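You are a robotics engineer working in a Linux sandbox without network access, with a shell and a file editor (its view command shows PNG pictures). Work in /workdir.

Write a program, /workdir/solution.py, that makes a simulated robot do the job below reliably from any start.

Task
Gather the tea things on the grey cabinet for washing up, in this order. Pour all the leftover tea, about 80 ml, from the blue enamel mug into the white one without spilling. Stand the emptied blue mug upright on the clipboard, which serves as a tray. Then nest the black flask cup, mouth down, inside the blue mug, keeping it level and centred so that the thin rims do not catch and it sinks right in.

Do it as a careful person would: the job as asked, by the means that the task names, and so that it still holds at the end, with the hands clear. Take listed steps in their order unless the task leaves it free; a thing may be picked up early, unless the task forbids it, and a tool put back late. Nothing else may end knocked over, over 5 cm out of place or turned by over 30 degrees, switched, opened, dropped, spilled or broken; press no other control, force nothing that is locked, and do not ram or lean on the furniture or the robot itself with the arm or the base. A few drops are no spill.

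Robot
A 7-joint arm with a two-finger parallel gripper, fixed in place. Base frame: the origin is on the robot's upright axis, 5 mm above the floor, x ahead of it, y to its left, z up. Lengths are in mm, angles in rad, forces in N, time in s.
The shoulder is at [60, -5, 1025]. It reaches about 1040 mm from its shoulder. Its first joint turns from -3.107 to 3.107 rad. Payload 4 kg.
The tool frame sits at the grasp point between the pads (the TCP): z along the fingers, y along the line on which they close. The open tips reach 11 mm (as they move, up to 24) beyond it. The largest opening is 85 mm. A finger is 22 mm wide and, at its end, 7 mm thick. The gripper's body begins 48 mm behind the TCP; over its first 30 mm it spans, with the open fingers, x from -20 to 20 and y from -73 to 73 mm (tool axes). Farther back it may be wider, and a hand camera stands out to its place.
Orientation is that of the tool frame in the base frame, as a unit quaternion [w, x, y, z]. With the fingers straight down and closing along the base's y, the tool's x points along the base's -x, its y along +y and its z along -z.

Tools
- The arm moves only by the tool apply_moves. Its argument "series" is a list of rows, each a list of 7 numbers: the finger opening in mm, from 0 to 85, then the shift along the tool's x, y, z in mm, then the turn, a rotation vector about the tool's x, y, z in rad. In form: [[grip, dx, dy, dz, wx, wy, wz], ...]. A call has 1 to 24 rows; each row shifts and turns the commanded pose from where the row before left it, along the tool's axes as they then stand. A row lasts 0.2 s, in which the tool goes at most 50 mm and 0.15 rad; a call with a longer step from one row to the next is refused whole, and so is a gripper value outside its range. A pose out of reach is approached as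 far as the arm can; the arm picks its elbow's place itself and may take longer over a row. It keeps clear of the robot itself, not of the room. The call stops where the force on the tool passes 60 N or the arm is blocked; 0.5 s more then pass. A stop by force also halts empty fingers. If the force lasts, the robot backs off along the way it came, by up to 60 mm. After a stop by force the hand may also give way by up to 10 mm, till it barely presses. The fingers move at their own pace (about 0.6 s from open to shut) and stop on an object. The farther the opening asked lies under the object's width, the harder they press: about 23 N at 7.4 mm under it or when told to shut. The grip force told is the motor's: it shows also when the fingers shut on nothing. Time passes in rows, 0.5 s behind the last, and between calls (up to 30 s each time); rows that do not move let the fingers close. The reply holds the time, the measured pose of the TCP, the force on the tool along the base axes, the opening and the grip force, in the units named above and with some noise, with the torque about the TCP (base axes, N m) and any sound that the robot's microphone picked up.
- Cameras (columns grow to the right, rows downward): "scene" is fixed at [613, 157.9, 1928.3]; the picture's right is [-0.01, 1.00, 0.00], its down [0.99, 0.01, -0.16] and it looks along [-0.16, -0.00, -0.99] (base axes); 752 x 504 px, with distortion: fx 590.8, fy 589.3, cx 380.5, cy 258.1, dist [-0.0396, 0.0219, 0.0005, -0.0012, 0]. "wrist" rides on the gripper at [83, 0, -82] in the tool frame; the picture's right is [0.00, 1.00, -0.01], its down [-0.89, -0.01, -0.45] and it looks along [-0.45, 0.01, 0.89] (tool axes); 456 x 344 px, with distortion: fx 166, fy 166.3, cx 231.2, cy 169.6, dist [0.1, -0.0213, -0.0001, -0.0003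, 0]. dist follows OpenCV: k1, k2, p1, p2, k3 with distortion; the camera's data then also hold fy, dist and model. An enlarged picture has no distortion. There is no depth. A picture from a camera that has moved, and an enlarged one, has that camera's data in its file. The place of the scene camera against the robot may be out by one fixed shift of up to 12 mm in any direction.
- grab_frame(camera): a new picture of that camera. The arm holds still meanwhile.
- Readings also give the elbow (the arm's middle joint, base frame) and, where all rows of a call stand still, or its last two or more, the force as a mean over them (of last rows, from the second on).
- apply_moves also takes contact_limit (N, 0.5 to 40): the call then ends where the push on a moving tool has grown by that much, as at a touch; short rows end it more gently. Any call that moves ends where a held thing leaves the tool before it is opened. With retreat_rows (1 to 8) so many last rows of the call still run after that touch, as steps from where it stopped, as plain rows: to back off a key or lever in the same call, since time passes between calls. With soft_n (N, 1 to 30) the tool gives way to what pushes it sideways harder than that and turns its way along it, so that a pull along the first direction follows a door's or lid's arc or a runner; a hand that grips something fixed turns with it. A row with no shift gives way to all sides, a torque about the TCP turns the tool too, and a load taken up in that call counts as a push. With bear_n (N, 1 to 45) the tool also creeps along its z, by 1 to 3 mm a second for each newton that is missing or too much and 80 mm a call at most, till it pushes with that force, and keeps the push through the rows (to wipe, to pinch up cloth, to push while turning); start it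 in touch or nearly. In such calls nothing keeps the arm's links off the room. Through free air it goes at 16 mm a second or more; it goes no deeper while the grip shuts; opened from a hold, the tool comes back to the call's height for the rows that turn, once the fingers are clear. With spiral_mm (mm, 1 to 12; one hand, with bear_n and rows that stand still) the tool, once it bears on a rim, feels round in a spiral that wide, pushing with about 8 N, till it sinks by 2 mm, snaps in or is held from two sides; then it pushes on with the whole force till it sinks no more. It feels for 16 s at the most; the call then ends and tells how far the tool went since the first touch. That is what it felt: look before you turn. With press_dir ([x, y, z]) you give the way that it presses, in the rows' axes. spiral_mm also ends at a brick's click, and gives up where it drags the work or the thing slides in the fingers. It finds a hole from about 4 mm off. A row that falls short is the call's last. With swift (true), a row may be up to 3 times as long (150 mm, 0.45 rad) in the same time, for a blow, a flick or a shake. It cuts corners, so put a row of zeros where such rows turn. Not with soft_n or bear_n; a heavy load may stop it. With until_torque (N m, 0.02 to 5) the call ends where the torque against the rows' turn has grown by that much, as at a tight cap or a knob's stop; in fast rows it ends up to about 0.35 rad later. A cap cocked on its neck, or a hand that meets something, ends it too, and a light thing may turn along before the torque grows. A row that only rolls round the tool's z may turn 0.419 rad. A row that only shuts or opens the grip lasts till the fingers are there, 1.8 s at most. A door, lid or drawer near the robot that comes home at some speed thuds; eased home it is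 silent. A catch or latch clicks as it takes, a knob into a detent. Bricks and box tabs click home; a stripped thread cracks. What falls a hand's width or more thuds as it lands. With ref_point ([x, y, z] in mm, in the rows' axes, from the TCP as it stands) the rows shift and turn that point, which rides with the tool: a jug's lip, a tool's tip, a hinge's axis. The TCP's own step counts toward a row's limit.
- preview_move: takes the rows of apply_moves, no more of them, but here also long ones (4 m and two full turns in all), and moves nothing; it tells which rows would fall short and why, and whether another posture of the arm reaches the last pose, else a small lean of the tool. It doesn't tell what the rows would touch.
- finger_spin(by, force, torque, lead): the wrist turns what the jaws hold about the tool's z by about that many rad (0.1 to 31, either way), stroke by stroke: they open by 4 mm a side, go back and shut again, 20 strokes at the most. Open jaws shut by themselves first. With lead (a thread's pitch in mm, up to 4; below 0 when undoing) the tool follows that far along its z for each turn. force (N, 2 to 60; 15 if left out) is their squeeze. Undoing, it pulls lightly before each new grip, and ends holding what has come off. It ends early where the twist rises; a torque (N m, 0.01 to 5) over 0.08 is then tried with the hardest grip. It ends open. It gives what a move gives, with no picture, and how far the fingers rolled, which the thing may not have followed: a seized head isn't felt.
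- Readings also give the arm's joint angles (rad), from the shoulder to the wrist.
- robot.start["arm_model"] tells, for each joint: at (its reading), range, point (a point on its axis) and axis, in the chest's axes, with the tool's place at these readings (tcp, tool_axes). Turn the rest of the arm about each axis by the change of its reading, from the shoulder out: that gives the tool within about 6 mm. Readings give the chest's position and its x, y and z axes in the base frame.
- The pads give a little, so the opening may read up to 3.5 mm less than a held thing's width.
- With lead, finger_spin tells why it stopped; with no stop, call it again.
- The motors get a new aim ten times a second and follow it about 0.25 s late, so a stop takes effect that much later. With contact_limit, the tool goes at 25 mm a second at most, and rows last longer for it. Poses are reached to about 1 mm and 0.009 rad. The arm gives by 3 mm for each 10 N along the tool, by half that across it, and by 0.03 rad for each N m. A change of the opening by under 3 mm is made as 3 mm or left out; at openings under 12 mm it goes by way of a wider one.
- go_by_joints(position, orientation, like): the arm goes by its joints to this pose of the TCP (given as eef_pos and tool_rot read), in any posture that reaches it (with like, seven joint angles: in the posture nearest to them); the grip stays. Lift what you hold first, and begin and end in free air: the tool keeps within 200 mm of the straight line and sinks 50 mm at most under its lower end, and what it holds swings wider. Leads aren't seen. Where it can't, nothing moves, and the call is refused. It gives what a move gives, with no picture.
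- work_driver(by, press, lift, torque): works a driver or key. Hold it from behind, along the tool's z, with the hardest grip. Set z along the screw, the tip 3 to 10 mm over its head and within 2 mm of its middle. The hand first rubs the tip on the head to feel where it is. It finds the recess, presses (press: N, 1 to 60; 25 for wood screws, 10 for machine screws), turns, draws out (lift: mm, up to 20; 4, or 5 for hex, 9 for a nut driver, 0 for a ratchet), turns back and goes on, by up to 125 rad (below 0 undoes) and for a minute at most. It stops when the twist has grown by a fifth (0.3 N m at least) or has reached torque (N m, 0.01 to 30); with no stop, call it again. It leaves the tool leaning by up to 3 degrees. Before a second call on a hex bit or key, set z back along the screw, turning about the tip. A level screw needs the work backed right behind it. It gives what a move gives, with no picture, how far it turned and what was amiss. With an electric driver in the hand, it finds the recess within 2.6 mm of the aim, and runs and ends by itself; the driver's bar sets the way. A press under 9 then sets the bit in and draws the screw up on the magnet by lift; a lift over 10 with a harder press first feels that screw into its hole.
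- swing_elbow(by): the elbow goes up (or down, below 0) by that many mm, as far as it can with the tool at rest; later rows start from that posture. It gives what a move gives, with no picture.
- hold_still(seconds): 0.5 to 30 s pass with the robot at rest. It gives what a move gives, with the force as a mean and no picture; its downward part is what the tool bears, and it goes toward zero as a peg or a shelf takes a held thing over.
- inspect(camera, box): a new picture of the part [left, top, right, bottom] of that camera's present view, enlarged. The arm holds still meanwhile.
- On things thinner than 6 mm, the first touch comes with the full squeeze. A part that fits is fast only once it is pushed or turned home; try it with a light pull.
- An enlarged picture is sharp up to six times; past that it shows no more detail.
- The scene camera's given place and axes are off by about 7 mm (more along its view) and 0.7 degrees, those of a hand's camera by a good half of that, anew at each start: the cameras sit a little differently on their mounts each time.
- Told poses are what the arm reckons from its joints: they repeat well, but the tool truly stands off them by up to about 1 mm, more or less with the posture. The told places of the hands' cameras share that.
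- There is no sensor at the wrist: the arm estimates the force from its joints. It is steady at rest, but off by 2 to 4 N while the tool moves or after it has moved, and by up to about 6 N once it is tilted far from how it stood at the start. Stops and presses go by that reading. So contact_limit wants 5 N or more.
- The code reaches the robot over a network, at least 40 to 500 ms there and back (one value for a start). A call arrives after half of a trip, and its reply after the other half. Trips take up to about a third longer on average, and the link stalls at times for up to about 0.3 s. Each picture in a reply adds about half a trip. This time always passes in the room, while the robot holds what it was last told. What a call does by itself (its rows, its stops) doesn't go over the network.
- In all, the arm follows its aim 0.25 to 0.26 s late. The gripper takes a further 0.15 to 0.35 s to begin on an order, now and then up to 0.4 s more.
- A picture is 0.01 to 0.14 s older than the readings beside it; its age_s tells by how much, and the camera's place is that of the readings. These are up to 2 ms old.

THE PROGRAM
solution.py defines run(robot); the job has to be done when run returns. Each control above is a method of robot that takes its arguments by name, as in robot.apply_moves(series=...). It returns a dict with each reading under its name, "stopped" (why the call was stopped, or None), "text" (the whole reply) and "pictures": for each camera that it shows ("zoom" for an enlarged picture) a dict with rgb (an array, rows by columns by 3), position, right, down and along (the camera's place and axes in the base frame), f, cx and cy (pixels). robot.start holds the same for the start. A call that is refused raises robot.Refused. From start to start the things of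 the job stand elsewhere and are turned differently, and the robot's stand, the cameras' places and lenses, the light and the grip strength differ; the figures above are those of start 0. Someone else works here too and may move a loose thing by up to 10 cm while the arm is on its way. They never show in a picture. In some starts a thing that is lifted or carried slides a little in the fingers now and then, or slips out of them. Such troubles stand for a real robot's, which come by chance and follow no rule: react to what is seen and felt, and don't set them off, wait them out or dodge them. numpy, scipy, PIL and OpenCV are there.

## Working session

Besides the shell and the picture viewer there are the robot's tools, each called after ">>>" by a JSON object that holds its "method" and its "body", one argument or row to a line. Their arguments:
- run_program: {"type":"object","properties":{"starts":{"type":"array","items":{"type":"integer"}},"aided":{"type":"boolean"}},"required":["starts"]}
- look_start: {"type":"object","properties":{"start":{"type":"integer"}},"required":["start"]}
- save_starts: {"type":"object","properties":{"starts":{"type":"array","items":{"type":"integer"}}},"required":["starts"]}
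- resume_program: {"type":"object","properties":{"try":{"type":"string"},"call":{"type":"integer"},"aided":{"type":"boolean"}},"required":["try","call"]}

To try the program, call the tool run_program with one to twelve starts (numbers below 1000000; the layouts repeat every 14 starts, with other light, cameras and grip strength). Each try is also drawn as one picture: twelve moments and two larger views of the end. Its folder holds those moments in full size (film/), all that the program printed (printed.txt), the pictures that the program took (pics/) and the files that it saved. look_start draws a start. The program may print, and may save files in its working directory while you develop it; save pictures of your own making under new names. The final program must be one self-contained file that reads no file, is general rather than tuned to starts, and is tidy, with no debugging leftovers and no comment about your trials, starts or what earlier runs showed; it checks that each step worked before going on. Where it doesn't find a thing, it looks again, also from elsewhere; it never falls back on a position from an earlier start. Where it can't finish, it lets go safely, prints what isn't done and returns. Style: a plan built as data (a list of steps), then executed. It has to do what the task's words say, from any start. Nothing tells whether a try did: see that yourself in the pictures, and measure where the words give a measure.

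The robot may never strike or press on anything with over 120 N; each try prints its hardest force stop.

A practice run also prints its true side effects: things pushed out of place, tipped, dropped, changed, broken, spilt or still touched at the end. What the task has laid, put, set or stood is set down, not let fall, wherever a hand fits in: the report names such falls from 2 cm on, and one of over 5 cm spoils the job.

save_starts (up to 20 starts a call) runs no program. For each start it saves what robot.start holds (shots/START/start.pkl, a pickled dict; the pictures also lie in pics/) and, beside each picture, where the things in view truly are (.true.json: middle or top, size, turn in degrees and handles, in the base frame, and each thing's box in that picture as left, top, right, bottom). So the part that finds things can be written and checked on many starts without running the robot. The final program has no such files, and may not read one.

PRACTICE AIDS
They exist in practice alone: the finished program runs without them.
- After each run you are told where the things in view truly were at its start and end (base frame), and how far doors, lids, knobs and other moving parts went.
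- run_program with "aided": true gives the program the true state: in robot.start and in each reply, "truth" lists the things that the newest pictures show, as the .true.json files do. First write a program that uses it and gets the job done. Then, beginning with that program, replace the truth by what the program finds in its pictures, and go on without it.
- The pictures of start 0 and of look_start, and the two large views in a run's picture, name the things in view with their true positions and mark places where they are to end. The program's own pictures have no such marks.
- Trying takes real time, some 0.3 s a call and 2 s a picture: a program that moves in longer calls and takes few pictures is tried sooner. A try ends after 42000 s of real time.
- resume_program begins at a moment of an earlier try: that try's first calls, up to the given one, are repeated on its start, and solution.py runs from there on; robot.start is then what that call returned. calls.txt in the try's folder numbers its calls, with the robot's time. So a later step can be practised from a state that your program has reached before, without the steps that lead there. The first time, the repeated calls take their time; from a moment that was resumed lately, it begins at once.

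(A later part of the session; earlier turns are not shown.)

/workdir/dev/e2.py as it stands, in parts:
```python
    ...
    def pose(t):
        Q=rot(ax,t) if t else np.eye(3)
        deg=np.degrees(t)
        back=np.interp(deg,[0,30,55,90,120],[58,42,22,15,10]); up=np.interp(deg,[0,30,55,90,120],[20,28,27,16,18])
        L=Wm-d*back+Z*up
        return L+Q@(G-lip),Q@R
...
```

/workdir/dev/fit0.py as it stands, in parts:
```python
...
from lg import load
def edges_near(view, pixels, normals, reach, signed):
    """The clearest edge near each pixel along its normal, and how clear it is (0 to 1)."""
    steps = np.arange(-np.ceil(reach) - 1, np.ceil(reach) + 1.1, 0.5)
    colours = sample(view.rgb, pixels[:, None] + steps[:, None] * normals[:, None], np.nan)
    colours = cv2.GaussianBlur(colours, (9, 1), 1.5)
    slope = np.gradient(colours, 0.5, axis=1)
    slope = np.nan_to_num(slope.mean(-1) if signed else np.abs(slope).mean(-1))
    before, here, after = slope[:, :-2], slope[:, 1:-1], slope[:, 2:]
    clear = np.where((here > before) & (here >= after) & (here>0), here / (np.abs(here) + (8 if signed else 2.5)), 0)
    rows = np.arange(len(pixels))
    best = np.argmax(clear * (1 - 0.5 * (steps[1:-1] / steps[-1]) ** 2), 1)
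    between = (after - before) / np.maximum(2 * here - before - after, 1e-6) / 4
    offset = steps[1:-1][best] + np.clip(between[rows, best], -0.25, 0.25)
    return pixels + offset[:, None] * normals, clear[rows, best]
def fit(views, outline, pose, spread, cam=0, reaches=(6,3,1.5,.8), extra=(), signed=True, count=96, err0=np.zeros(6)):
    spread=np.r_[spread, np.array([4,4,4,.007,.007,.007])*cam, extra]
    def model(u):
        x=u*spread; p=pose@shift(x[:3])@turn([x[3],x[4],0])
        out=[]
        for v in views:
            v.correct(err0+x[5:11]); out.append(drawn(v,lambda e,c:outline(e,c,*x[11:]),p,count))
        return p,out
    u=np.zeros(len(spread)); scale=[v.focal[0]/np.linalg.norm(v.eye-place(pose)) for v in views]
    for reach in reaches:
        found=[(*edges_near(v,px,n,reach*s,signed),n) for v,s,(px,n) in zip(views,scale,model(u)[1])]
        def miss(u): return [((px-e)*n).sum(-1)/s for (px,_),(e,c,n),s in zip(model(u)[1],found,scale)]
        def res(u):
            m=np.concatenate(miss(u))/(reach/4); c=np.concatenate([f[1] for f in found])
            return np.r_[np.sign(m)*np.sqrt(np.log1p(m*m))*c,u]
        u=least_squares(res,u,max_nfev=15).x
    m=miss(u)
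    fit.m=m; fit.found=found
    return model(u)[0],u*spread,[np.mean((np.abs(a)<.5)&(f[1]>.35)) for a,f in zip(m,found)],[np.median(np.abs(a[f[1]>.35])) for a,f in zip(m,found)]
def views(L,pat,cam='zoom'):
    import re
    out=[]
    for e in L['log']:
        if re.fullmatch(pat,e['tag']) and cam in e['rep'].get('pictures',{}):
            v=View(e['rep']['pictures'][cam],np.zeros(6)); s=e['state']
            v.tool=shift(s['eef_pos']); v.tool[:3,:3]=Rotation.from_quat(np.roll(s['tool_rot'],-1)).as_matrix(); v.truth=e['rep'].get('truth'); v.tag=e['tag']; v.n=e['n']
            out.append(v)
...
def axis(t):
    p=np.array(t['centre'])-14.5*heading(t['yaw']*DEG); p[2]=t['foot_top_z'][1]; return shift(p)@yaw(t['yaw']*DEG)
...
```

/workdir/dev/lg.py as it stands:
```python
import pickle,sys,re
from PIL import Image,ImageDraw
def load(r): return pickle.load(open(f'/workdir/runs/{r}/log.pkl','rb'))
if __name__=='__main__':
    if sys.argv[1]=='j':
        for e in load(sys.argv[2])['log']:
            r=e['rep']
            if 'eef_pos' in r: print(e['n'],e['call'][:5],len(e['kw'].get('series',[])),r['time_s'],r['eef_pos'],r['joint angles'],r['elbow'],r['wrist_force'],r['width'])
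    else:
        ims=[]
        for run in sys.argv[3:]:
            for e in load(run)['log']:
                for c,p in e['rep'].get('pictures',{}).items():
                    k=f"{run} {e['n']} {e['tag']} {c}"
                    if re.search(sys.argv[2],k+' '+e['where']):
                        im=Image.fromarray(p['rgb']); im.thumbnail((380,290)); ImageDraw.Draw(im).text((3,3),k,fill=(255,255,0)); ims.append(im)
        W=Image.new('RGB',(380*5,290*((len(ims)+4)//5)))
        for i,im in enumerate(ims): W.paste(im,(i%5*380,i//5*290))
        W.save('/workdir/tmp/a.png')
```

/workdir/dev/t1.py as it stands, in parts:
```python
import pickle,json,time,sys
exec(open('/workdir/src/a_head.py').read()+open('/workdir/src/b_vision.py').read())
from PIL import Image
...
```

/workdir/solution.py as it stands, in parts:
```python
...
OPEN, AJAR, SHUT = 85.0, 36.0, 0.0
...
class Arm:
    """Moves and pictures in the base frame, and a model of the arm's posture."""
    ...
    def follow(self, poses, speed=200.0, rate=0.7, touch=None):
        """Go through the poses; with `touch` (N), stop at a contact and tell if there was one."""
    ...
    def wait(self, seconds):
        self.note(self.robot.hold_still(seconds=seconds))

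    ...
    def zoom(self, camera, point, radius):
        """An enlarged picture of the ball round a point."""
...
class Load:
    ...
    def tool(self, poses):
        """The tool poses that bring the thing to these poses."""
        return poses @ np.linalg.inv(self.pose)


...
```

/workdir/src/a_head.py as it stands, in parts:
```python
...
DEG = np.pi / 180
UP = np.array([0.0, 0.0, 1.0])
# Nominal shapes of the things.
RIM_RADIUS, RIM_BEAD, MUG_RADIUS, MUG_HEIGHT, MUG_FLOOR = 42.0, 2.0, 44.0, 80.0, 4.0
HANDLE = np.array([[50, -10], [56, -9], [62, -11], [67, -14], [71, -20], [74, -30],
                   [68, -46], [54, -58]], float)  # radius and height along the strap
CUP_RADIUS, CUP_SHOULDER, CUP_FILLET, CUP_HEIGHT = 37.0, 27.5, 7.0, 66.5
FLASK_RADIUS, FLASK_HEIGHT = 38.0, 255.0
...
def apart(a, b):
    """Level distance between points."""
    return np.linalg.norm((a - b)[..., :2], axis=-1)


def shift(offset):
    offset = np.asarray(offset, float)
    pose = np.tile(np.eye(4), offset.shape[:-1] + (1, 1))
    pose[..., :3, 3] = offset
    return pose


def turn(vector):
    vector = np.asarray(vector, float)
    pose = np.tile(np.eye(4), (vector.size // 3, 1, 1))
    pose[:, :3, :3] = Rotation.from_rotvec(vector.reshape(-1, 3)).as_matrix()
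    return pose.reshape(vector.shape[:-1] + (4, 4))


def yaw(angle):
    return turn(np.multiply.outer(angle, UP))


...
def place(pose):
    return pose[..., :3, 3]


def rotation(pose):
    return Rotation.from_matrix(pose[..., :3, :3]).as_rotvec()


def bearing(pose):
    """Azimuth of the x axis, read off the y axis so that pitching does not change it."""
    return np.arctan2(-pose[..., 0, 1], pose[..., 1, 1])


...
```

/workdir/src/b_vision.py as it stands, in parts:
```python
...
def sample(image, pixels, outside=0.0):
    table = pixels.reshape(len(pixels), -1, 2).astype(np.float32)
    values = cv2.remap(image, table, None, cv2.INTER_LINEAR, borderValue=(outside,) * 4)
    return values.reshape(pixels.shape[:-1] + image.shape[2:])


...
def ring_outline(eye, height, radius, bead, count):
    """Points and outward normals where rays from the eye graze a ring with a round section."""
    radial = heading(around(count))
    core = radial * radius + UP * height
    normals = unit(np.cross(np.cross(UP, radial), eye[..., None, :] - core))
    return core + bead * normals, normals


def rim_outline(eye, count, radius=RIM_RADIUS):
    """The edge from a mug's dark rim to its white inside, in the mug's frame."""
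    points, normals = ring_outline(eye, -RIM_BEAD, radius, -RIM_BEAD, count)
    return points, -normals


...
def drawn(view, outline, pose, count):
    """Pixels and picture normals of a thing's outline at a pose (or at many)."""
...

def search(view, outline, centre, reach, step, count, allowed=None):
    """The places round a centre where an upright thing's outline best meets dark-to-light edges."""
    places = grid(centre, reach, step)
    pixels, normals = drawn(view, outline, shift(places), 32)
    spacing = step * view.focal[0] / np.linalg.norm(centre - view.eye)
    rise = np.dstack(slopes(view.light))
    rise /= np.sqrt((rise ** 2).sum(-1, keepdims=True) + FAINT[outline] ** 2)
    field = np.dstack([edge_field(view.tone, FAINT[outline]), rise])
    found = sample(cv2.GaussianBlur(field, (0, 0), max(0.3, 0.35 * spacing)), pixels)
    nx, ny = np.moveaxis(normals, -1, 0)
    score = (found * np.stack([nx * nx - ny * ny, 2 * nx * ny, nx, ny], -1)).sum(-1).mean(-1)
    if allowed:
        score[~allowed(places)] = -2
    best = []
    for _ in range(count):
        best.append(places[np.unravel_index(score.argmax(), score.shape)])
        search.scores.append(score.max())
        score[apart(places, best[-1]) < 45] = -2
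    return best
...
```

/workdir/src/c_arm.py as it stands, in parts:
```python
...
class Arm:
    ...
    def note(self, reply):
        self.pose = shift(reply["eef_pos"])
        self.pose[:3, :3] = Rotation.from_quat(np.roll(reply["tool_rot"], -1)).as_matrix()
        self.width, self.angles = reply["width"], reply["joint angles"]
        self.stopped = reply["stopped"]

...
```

View /workdir/tmp/a.png

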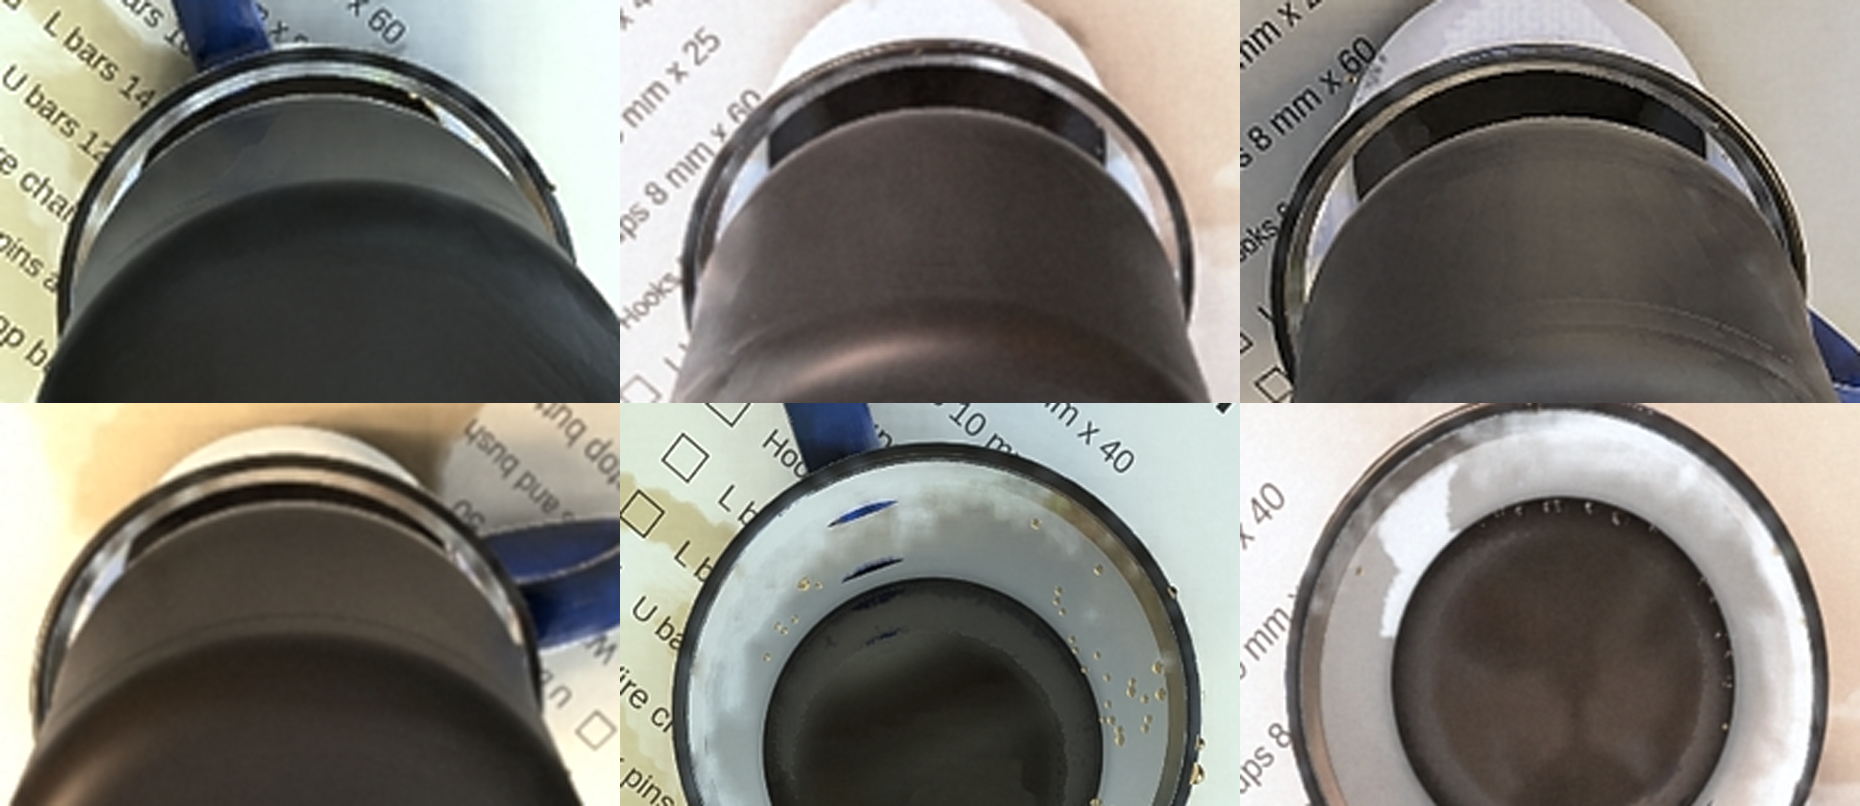

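```bash
cd /workdir && python3 - <<'E'
import re
p='src/a_head.py'; s=open(p).read()
s=s.replace("RIM_RADIUS, RIM_BEAD, MUG_RADIUS, MUG_HEIGHT, MUG_FLOOR = 42.0, 2.0, 44.0, 80.0, 4.0","RIM_RADIUS, MUG_RADIUS, MUG_HEIGHT, MUG_FLOOR = 42.0, 44.0, 80.0, 4.0")
s=s.replace("= 37.0, 27.5, 7.0, 66.5","= 37.7, 25.1, 9.5, 66.5")
open(p,'w').write(s)
p='src/b_vision.py'; s=open(p).read()
s=s.replace('''def rim_outline(eye, count, radius=RIM_RADIUS):
    """The edge from a mug's dark rim to its white inside, in the mug's frame."""
    points, normals = ring_outline(eye, -RIM_BEAD, radius, -RIM_BEAD, count)''','''def rim_outline(eye, count):
    """The edge from a mug's dark rim to its white inside, in the mug's frame."""
    points, normals = ring_outline(eye, -1.5, RIM_RADIUS + 1, -1, count)''')
s=s.replace('''def search(view''','''def edges_near(view, pixels, normals, reach, signed):
    """The clearest edge near each pixel along its normal, and how clear it is (0 to 1)."""
    steps = np.arange(-np.ceil(reach) - 1, np.ceil(reach) + 1.1, 0.5)
    colours = sample(view.rgb, pixels[:, None] + steps[:, None] * normals[:, None], np.nan)
    slope = np.gradient(cv2.GaussianBlur(colours, (9, 1), 1.5), 0.5, axis=1)
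    slope = np.nan_to_num(slope.mean(-1) / 8 if signed else np.abs(slope).mean(-1) / 2.5)
    before, here, after = slope[:, :-2], slope[:, 1:-1], slope[:, 2:]
    clear = np.where(here > np.maximum(np.maximum(before, after), 0), here / (np.abs(here) + 1), 0)
    best = np.arange(len(pixels)), np.argmax(clear * (2 - (steps[1:-1] / steps[-1]) ** 2), 1)
    offsets = steps[1:-1] + (after - before) / np.maximum(2 * here - before - after, 1e-3) / 4
    return pixels + (offsets[best] * (clear[best] > 0))[:, None] * normals, clear[best]


def fit(view, outline, pose, shifts, tilts=0.0, reach=5.0):
    """The pose nearby at which the outline lies on edges, and the share of it that does.

    `shifts` and `tilts` tell how far the given pose may be off, along and about its own axes.
    """
    spread = np.r_[np.broadcast_to(shifts, 3), np.broadcast_to(tilts, 2), 0]
    scale = view.focal[0] / np.linalg.norm(view.eye - place(pose))  # pixels per mm

    def moved(change):
        return pose @ shift(change[:3] * spread[:3]) @ turn(change[3:] * spread[3:])

    def misses(change):
        return ((drawn(view, outline, moved(change), 96)[0] - edges) * normals).sum(-1)

    def costs(change):
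        miss = 4 * misses(change) / span
        return np.r_[clear * np.sign(miss) * np.sqrt(np.log1p(miss ** 2)), change]

    change = np.zeros(6)
    for span in np.maximum(np.geomspace(reach, 0.8, 4) * scale, 1.5):
        pixels, normals = drawn(view, outline, moved(change), 96)
        edges, clear = edges_near(view, pixels, normals, span, outline is rim_outline)
        change = least_squares(costs, change, max_nfev=12).x
    return moved(change), np.mean((np.abs(misses(change)) < 0.6 * span) & (clear > 0.35))


def search(view''')
open(p,'w').write(s)
E
cat > dev/mkprobe.py <<'E'
import sys,base64,zlib
from fit0 import *
r=sys.argv[1]; L=load(r); T=L['start']['truth']; B=axis(T[0])
p,x,sh,md=fit(views(L,'look blue mug|pregrasp'),rim_outline,B,[8,8,8,0,0],1,reaches=(8,4,2,1,.8)); err=x[5:11]; print(err,place(p)-place(B),md)
K=np.array(T[2]['centre'])
M=min([axis(t) for t in views(L,'placed','wrist')[0].truth if t['name']=='enamel mug'],key=lambda p:apart(place(p),K))
H=views(L,'held cup','wrist')[0]; t=[t for t in H.truth if t['name']=='flask cup'][0]
rel=np.linalg.inv(H.tool)@shift(np.array(t['centre'])+33.2*UP)@yaw(bearing(H.tool@np.diag([1.,-1,-1,1])))
s={k:v for k,v in L['start'].items() if k!='truth'}
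s['pictures']={c:{k:(list(v.shape) if k=='rgb' else np.asarray(v).tolist()) for k,v in p.items()} for c,p in s['pictures'].items()}
src=''.join(open(f'/workdir/src/{f}.py').read() for f in('a_head','b_vision','c_arm','d_pour'))
open('/workdir/solution.py','w').write(src+f"\nS={s!r}\nERR=np.array({err.tolist()})\nM0=np.array({M.tolist()})\nREL=np.array({rel.tolist()})\n"+open('/workdir/dev/probe.py').read())
E
cat > dev/probe.py <<'E'
np.set_printoptions(precision=2,suppress=True,linewidth=200); inv=np.linalg.inv
class R:
    def __init__(s,r):
        s.r=r; s.start=S
        for p in S['pictures'].values(): p['rgb']=np.zeros(p['rgb'],np.uint8)
    def __getattr__(s,n):
        def f(**k):
            s.last=getattr(s.r,n)(**k); return s.last
        return f
def run(robot):
    rb=R(robot); arm=Arm(rb); arm.errors['wrist']=ERR; arm.grip=SHUT; arm.wait(.5)
    def cup(rel,tilts=.01):
        v=arm.zoom('wrist',place(arm.pose@rel)-UP*28,58); arm.pose=v.told@inv(arm.mount)
        p,sh=fit(v,cup_outline,arm.pose@rel,3,tilts,3); return inv(arm.pose)@p,sh
    def mug():
        v=arm.zoom('wrist',place(M0),52); p,sh=fit(v,rim_outline,M0,4,0,4); return shift(place(p))@yaw(bearing(arm.pose@REL)),sh
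    M,sh=mug(); rel,sh2=cup(REL); print('mug',place(M),sh,'cup',place(inv(REL)@rel),rotation(inv(REL)@rel)/DEG,sh2)
    short=arm.pose.copy()
    mouth=rel@shift(-CUP_HEIGHT*UP)
    def at(): d=inv(M)@arm.pose@mouth; return np.r_[place(d),rotation(d)[:2]/DEG]
    for off in [(0,0),(.6,0),(-.6,0),(0,.6),(0,-.6),(1.2,0),(-1.2,0),(0,1.2),(0,-1.2),(-1.8,0),(0,0)]:
        aim=M@shift([*off,4])@inv(mouth); tr=[]
        for k in range(5):
            arm.follow(aim,speed=60); arm.wait(.5); tr.append(at()[:2])
            if np.linalg.norm(at()[:2]-off)<.15: break
        a=at()
        hit=arm.follow(shift(-16*UP)@arm.pose,speed=15,touch=6); b=at(); arm.wait(.5)
        print(off,'hit' if hit else 'ok ','servo',*tr,'\n    top',a,'stop',b,'rest',at(),rb.last['wrist_force'])
        arm.follow(shift(UP*(6-at()[2]))@arm.pose,speed=30)
        arm.follow(short,speed=100); arm.wait(.5)
        M2,sh=mug(); r2,sh2=cup(rel); print('    mug moved',place(inv(M)@M2),'mouth moved',place(inv(mouth)@r2@shift(-CUP_HEIGHT*UP)),sh,sh2)
        M=M2; mouth=r2@shift(-CUP_HEIGHT*UP)
E
cd dev && python3 mkprobe.py 007_start1 && sed -n '68,76p' ../runs/007_start1/calls.txt | cut -c1-120
```

```text
[-0.71 -0.28 -4.47 -0.    0.    0.  ] [-0.5 -0.2 -0.2] [np.float64(0.07571735057132123), np.float64(0.056178674190383984), np.float64(0.08130301583016214), np.float64(0.06377850252340707)]
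68 110.9 s inspect
69 116.5 s apply_moves
70 116.8 s grab_frame
71 117.2 s inspect
72 117.7 s inspect
73 118.9 s apply_moves
74 121.1 s apply_moves
75 121.4 s grab_frame
76 121.8 s inspect
```

>>> {"method": "resume_program", "body": {
  "try": "007_start1",
  "call": 69
}}

```text
start 1: the program ran to its end; ended at 352 s after 186 calls; force stops 0; side effects: flask/cap is still touched; picture: runs/008_start1/film.png
truly, at the start (base frame, mm): enamel mug middle [632.0, 68.0, 941.0], turned 29.0 degrees; enamel mug middle [734.0, -40.0, 941.0], turned -36.0 degrees; clipboard middle [494.0, 346.0, 910.0], turned -109.0 degrees; flask cup middle [751.0, 170.0, 934.0], turned 125.0 degrees
truly, at the end (base frame, mm): enamel mug middle [497.0, 349.0, 945.0], turned 42.0 degrees; enamel mug middle [734.0, -40.0, 941.0], turned -36.0 degrees; clipboard middle [494.0, 346.0, 910.0], turned -109.0 degrees; flask cup middle [424.0, 311.0, 1034.0], turned -180.0 degrees
3 0.94] [-0.27  1.14] [0.56 0.31] [-0.37  0.2 ] [0.66 1.2 ] 
    top [0.66 1.2  3.94 0.05 0.37] stop [ 0.74  1.25 -2.95  0.06 -0.1 ] rest [ 0.7   1.16 -2.95  0.06 -0.1 ] [-2.5, 1.0, 0.0]
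    mug moved [ 0.15 -0.09 -0.1 ] mouth moved [ 0.11  0.09 -0.06] 0.9166666666666666 0.9666666666666667
(0, -0.6) hit servo [0.07 0.5 ] [-0.4   0.76] [ 0.51 -1.38] [-0.31 -0.68] [-0.31 -0.68] 
    top [-0.31 -0.68  3.99  0.17 -0.1 ] stop [ 0.14 -0.27 -2.81  0.06 -0.08] rest [ 0.14 -0.27 -2.81  0.06 -0.08] [-1.1, 0.5, 0.7]
    mug moved [ 0.23 -0.33 -0.06] mouth moved [ 0.03 -0.06  0.09] 0.9270833333333334 0.975
(1.2, 0) hit servo [1.52 1.  ] [ 0.56 -0.42] [1.38 1.03] [ 0.75 -0.96] [ 1.58 -0.17] 
    top [ 1.58 -0.17  4.25  0.19 -0.23] stop [ 1.57  0.27 -2.55  0.19 -0.23] rest [ 1.71  0.32 -2.55  0.19 -0.23] [-2.9, 0.6, 1.1]
    mug moved [ 1.15 -0.48  0.12] mouth moved [ 0.04  0.06 -0.07] 0.9479166666666666 0.9833333333333333
(-1.2, 0) hit servo [-1.22  0.86] [-1.05 -0.14] [-1.97  0.13] [-0.56 -0.26] [-0.56 -0.26] 
    top [-0.56 -0.26  4.05 -0.02 -0.02] stop [-1.15  0.12 -2.85 -0.02 -0.02] rest [-1.15  0.12 -2.85 -0.02 -0.02] [-1.4, 1.3, 1.1]
    mug moved [-0.38 -0.23  0.07] mouth moved [-0.   -0.03  0.06] 0.9479166666666666 0.975
(0, 1.2) hit servo [-0.71  2.03] [0.8  0.77] [0.09 2.73] [0.06 0.31] [-0.15  0.63] 
    top [-0.15  0.63  3.94 -0.13 -0.06] stop [ 0.11  0.98 -2.85  0.06 -0.22] rest [ 0.11  0.98 -2.75  0.06 -0.22] [-3.6, -0.6, -0.3]
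    mug moved [ 0.05  0.05 -0.32] mouth moved [ 0.07 -0.01  0.01] 0.9479166666666666 0.9666666666666667
(0, -1.2) hit servo [ 0.1  -0.71] [-0.19 -1.79] [-0.03 -0.67] [ 0.37 -0.86] [ 0.16 -1.76] 
    top [ 0.16 -1.76  4.37  0.   -0.13] stop [ 0.21 -1.66 -2.43  0.   -0.13] rest [ 0.12 -1.62 -2.43  0.   -0.13] [-2.3, 1.7, 2.0]
    mug moved [ 2.03 -0.32 -6.94] mouth moved [ 0.06  0.05 -0.05] 0.625 0.975
(-1.8, 0) ok  servo [-1.39  0.42] [-1.88  0.5 ] [-1.68 -0.22] [-1.91 -0.22] [-1.91 -0.22] 
    top [-1.91 -0.22  4.26 -0.02 -0.13] stop [ -1.45  -0.43 -12.34  -0.02  -0.13] rest [ -1.45  -0.43 -12.04  -0.02  -0.13] [-1.3, -0.1, 0.6]
    mug moved [-6.87  0.45  0.28] mouth moved [-0.14 -0.01  0.01] 0.5729166666666666 0.975
(0, 0) hit servo [0.27 0.56] [-0.13 -0.21] [-0.4   0.52] [-0.03  0.15] [-0.03  0.15] 
    top [-0.03  0.15  4.29  0.02 -0.12] stop [ 0.82  0.08  4.09  0.02 -0.12] rest [ 0.33 -0.24  3.99  0.02 -0.12] [-2.7, 0.5, -1.7]
    mug moved [2.46 0.97 9.41] mouth moved [ 0.23 -0.02  0.03] 0.2708333333333333 0.9833333333333333
```

```bash
cd /workdir && head -14 runs/008_start1/printed.txt
```

```text
mug [491.19 343.03 985.06] 0.9166666666666666 cup [0.56 0.06 1.1 ] [-0.09  0.03 -0.  ] 0.9833333333333333
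(0, 0) hit servo [0.17 1.76] [-0.19 -0.51] [0.03 0.05] 
    top [0.03 0.05 4.14 0.24 0.06] stop [-0.28  0.09 -2.86  0.24  0.06] rest [-0.24  0.18 -2.86  0.24  0.06] [-1.1, -1.6, 1.7]
    mug moved [-0.02 -0.2  -0.16] mouth moved [ 0.02 -0.14  0.53] 0.90625 0.9833333333333333
(0.6, 0) hit servo [-0.22 -0.45] [0.83 0.04] [0.54 0.21] [1.2  0.06] [0.41 0.11] 
    top [ 0.41  0.11  3.93  0.12 -0.16] stop [ 0.34  0.01 -2.47 -0.02 -0.25] rest [-0.08  0.05 -2.29  0.07  0.21] [-1.8, 1.1, 1.3]
    mug moved [ 0.13 -0.29  0.01] mouth moved [ 0.12  0.05 -0.04] 0.9166666666666666 0.975
(-0.6, 0) hit servo [-0.22 -0.74] [0.33 0.22] [-1.45  0.53] [-0.99 -0.49] [0.16 0.08] 
    top [ 0.16  0.08  3.68 -0.02 -0.21] stop [ 0.04 -0.03 -2.52 -0.13 -0.19] rest [ 0.04 -0.03 -2.52 -0.13 -0.19] [-2.5, 0.5, 0.9]
    mug moved [ 0.18 -0.1   0.22] mouth moved [ 0.04 -0.05  0.  ] 0.9479166666666666 0.9833333333333333
(0, 0.6) hit servo [0.23 0.94] [-0.27  1.14] [0.56 0.31] [-0.37  0.2 ] [0.66 1.2 ] 
    top [0.66 1.2  3.94 0.05 0.37] stop [ 0.74  1.25 -2.95  0.06 -0.1 ] rest [ 0.7   1.16 -2.95  0.06 -0.1 ] [-2.5, 1.0, 0.0]
    mug moved [ 0.15 -0.09 -0.1 ] mouth moved [ 0.11  0.09 -0.06] 0.9166666666666666 0.9666666666666667
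(0, -0.6) hit servo [0.07 0.5 ] [-0.4   0.76] [ 0.51 -1.38] [-0.31 -0.68] [-0.31 -0.68] 
```

```bash
cd /workdir && python3 - <<'E'
s=open('dev/probe.py').read()
s=s[:s.index("    for off in [")]
s=s.replace("p,sh=fit(v,rim_outline,M0,4,0,4)","p,sh=fit(v,rim_outline,M0,[4,4,.15],0,3)")
open('dev/probe_head.py','w').write(s)
open('dev/probe.py','w').write(s+'''
    def say(t): print(t,at(),rb.last['wrist_force'],rb.last['moment'],rb.last['time_s'],[l for l in rb.last['text'].split('\\n') if not l.startswith(('time_s','eef_pos','tool_rot','wrist_force','moment','width','gripper_force','joint angles','elbow','joints allow','chest','mean force'))])
    for mode in ['spiral','spiral','push','twist','spiral']:
        arm.follow(M@shift([0,0,8])@inv(mouth),speed=60); arm.wait(.5); say(mode+' top')
        hit=arm.follow(M@shift([0,0,-12])@inv(mouth),speed=15,touch=6); say('  touch')
        down=(arm.pose[:3,:3].T@-UP).tolist()
        if hit and mode=='spiral':
            arm.note(rb.apply_moves(series=[[0]*7]*2,bear_n=5,spiral_mm=3,press_dir=down)); say('  spiral')
        if hit and mode=='push':
            for k in range(4):
                arm.note(rb.apply_moves(series=[[0,*(np.array(down)*1.2),0,0,0],[0]*7,[0]*7])); say('  push')
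        if hit and mode=='twist':
            for k in range(4):
                arm.note(rb.apply_moves(series=[[0,*(np.array(down)*.1),*(np.array(down)*.04)]]*3,ref_point=place(mouth).tolist())); say('  twist')
        arm.wait(.5); say('  rest')
        arm.follow(shift(UP*(12-at()[2]))@arm.pose,speed=30)
        arm.follow(short,speed=100); arm.wait(.5)
        M2,sh=mug(); r2,sh2=cup(rel); print('    mug moved',place(inv(M)@M2),'mouth moved',place(inv(mouth)@r2@shift(-CUP_HEIGHT*UP)),rotation(inv(mouth)@r2)/DEG,sh,sh2)
        M=M2; mouth=r2@shift(-CUP_HEIGHT*UP)
''')
E
cd dev && python3 mkprobe.py 007_start1
```

```text
[-0.71 -0.28 -4.47 -0.    0.    0.  ] [-0.5 -0.2 -0.2] [np.float64(0.07571735057132123), np.float64(0.056178674190383984), np.float64(0.08130301583016214), np.float64(0.06377850252340707)]
```

>>> {"method": "resume_program", "body": {
  "try": "007_start1",
  "call": 69
}}

```text
start 1: the program ran to its end; ended at 220 s after 58 calls; force stops 0; side effects: flask/cap is still touched; picture: runs/009_start1/film.png
truly, at the start (base frame, mm): enamel mug middle [632.0, 68.0, 941.0], turned 29.0 degrees; enamel mug middle [734.0, -40.0, 941.0], turned -36.0 degrees; clipboard middle [494.0, 346.0, 910.0], turned -109.0 degrees; flask cup middle [751.0, 170.0, 934.0], turned 125.0 degrees
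truly, at the end (base frame, mm): enamel mug middle [505.0, 352.0, 945.0], turned 44.0 degrees; enamel mug middle [734.0, -40.0, 941.0], turned -36.0 degrees; clipboard middle [494.0, 346.0, 910.0], turned -109.0 degrees; flask cup middle [424.0, 312.0, 1034.0], turned 180.0 degrees
.2 []
  touch [ 0.51  0.   -2.68 -0.09 -0.12] [-3.1, -0.4, 0.8] [0.01, -0.51, -0.25] 160.3 ["stopped in row 7: the force on the tool changed by as much as was asked; the commanded pose now lies on the row's line, as far along as the tool got"]
  push [ 0.39 -0.09 -2.68 -0.19 -0.1 ] [-3.1, -0.3, 2.9] [-0.03, -0.53, -0.25] 161.7 []
  push [ 0.3  -0.04 -2.78 -0.19 -0.1 ] [-3.3, -0.2, 4.3] [-0.08, -0.53, -0.27] 163.2 []
  push [ 0.44 -0.08 -2.78 -0.21 -0.21] [-3.7, -0.5, 7.0] [-0.16, -0.52, -0.26] 164.6 []
  push [ 0.45 -0.13 -2.78 -0.32 -0.19] [-3.8, -0.6, 8.3] [-0.2, -0.5, -0.26] 166.0 []
  rest [ 0.45 -0.13 -2.78 -0.32 -0.19] [-3.8, -0.5, 8.4] [-0.22, -0.51, -0.27] 167.3 []
    mug moved [ 0.1  -0.15 -0.02] mouth moved [ 0.07  0.04 -0.1 ] [-0.02  0.01  0.  ] 0.9375 0.9666666666666667
twist top [ 1.07  1.45  8.66  0.47 -0.47] [-2.7, -0.2, -0.8] [0.0, -0.41, -0.26] 176.5 []
  touch [ 0.55  0.68 -2.66 -0.04 -0.11] [-1.4, 0.5, 1.5] [-0.03, -0.2, -0.18] 178.6 ["stopped in row 7: the force on the tool changed by as much as was asked; the commanded pose now lies on the row's line, as far along as the tool got"]
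  twist [ 0.02  0.74 -2.67  0.13  0.25] [-2.0, 0.0, -0.5] [-0.09, -0.35, -0.2] 180.1 []
  twist [-0.05  0.85 -3.58 -0.16  0.42] [-1.2, 1.1, -1.3] [-0.24, -0.24, -0.21] 181.5 []
  twist [-0.26 -0.1  -3.28  0.01  0.33] [-1.3, 0.6, -1.0] [-0.13, -0.21, -0.22] 182.9 []
  twist [ 0.2   0.42 -4.18 -0.08  0.38] [-2.3, -0.1, 0.0] [-0.05, -0.27, -0.19] 184.3 []
  rest [-0.03  0.4  -3.98 -0.1   0.38] [-2.2, -0.2, -0.1] [-0.03, -0.27, -0.19] 185.7 []
    mug moved [-0.91  2.9   0.12] mouth moved [ 0.08 -0.02  0.09] [ 0.02 -0.11  0.  ] 0.3958333333333333 0.9583333333333334
spiral top [-0.22  1.16  7.8   0.11 -0.02] [-3.8, 0.0, 0.7] [-0.15, -0.38, -0.2] 194.9 []
  touch [-0.15  0.35 -2.8   0.11 -0.02] [-2.6, 0.3, 2.1] [-0.13, -0.42, -0.13] 197.1 ["stopped in row 7: the force on the tool changed by as much as was asked; the commanded pose now lies on the row's line, as far along as the tool got"]
  spiral [  1.83  -2.99 -57.41  -0.17   0.27] [-0.7, -0.6, 1.9] [0.08, -0.14, -0.12] 211.3 ['the tool went since the first touch: [3.2, -1.8, -54.6]', 'stopped in row 2: it sank and bears again, or is held from two sides; the commanded pose is now the measured one']
  rest [  1.83  -2.99 -57.51  -0.17   0.27] [-0.4, -0.2, 2.0] [0.08, -0.13, -0.12] 212.6 []
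    mug moved [ 1.21 -0.85 -0.03] mouth moved [-0.18  0.05 -0.05] [ 0.03  0.16 -0.  ] 0.3958333333333333 0.9666666666666667
```

```bash
cd /workdir && head -12 runs/009_start1/printed.txt | cut -c1-260
```

```text
mug [491.08 343.03 984.93] 0.9270833333333334 cup [0.59 0.06 1.14] [-0.12  0.06 -0.  ] 0.9833333333333333
spiral top [-0.05  1.68  8.32  0.3  -0.05] [-2.6, -2.3, -0.4] [0.22, -0.43, -0.03] 122.3 []
  touch [ -0.02  -0.19 -12.29  -0.24   0.19] [-1.1, -0.5, 1.2] [-0.07, -0.17, -0.19] 124.5 []
  rest [  0.02  -0.1  -11.99  -0.24   0.19] [-1.2, -0.6, 1.3] [-0.06, -0.17, -0.19] 125.9 []
    mug moved [ 0.22 -0.98  0.05] mouth moved [ 0.04 -0.04  0.36] [ 0.08 -0.13  0.  ] 0.8854166666666666 0.975
spiral top [ 0.09  0.53  8.53  0.2  -0.49] [-2.0, 0.8, -1.3] [-0.38, -0.13, -0.19] 135.1 []
  touch [-0.92  0.54 -2.79  0.08  0.01] [-1.7, 0.9, -0.3] [-0.18, -0.24, -0.2] 137.3 ["stopped in row 7: the force on the tool changed by as much as was asked; the commanded pose now lies on the row's line, as far along as the tool got"]
  spiral [  0.46   0.52 -57.39  -0.12   0.04] [-1.8, 0.1, 1.9] [-0.18, -0.34, -0.24] 145.8 ['the tool went since the first touch: [1.2, 0.9, -54.6]', 'stopped in row 2: it sank and bears again, or is held from two sides; the commanded pose is now the measured 
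  rest [  0.61   0.5  -57.39  -0.13  -0.08] [-1.8, 0.0, 1.6] [-0.18, -0.35, -0.23] 147.2 []
    mug moved [ 0.64 -0.54 -0.07] mouth moved [ 0.02 -0.06  0.14] [ 0.01 -0.05  0.  ] 0.9166666666666666 0.9833333333333333
push top [-0.53  1.17  8.13  0.38 -0.23] [-3.8, -0.3, -0.7] [-0.06, -0.61, -0.12] 158.2 []
  touch [ 0.51  0.   -2.68 -0.09 -0.12] [-3.1, -0.4, 0.8] [0.01, -0.51, -0.25] 160.3 ["stopped in row 7: the force on the tool changed by as much as was asked; the commanded pose now lies on the row's line, as far along as the tool got"]
```

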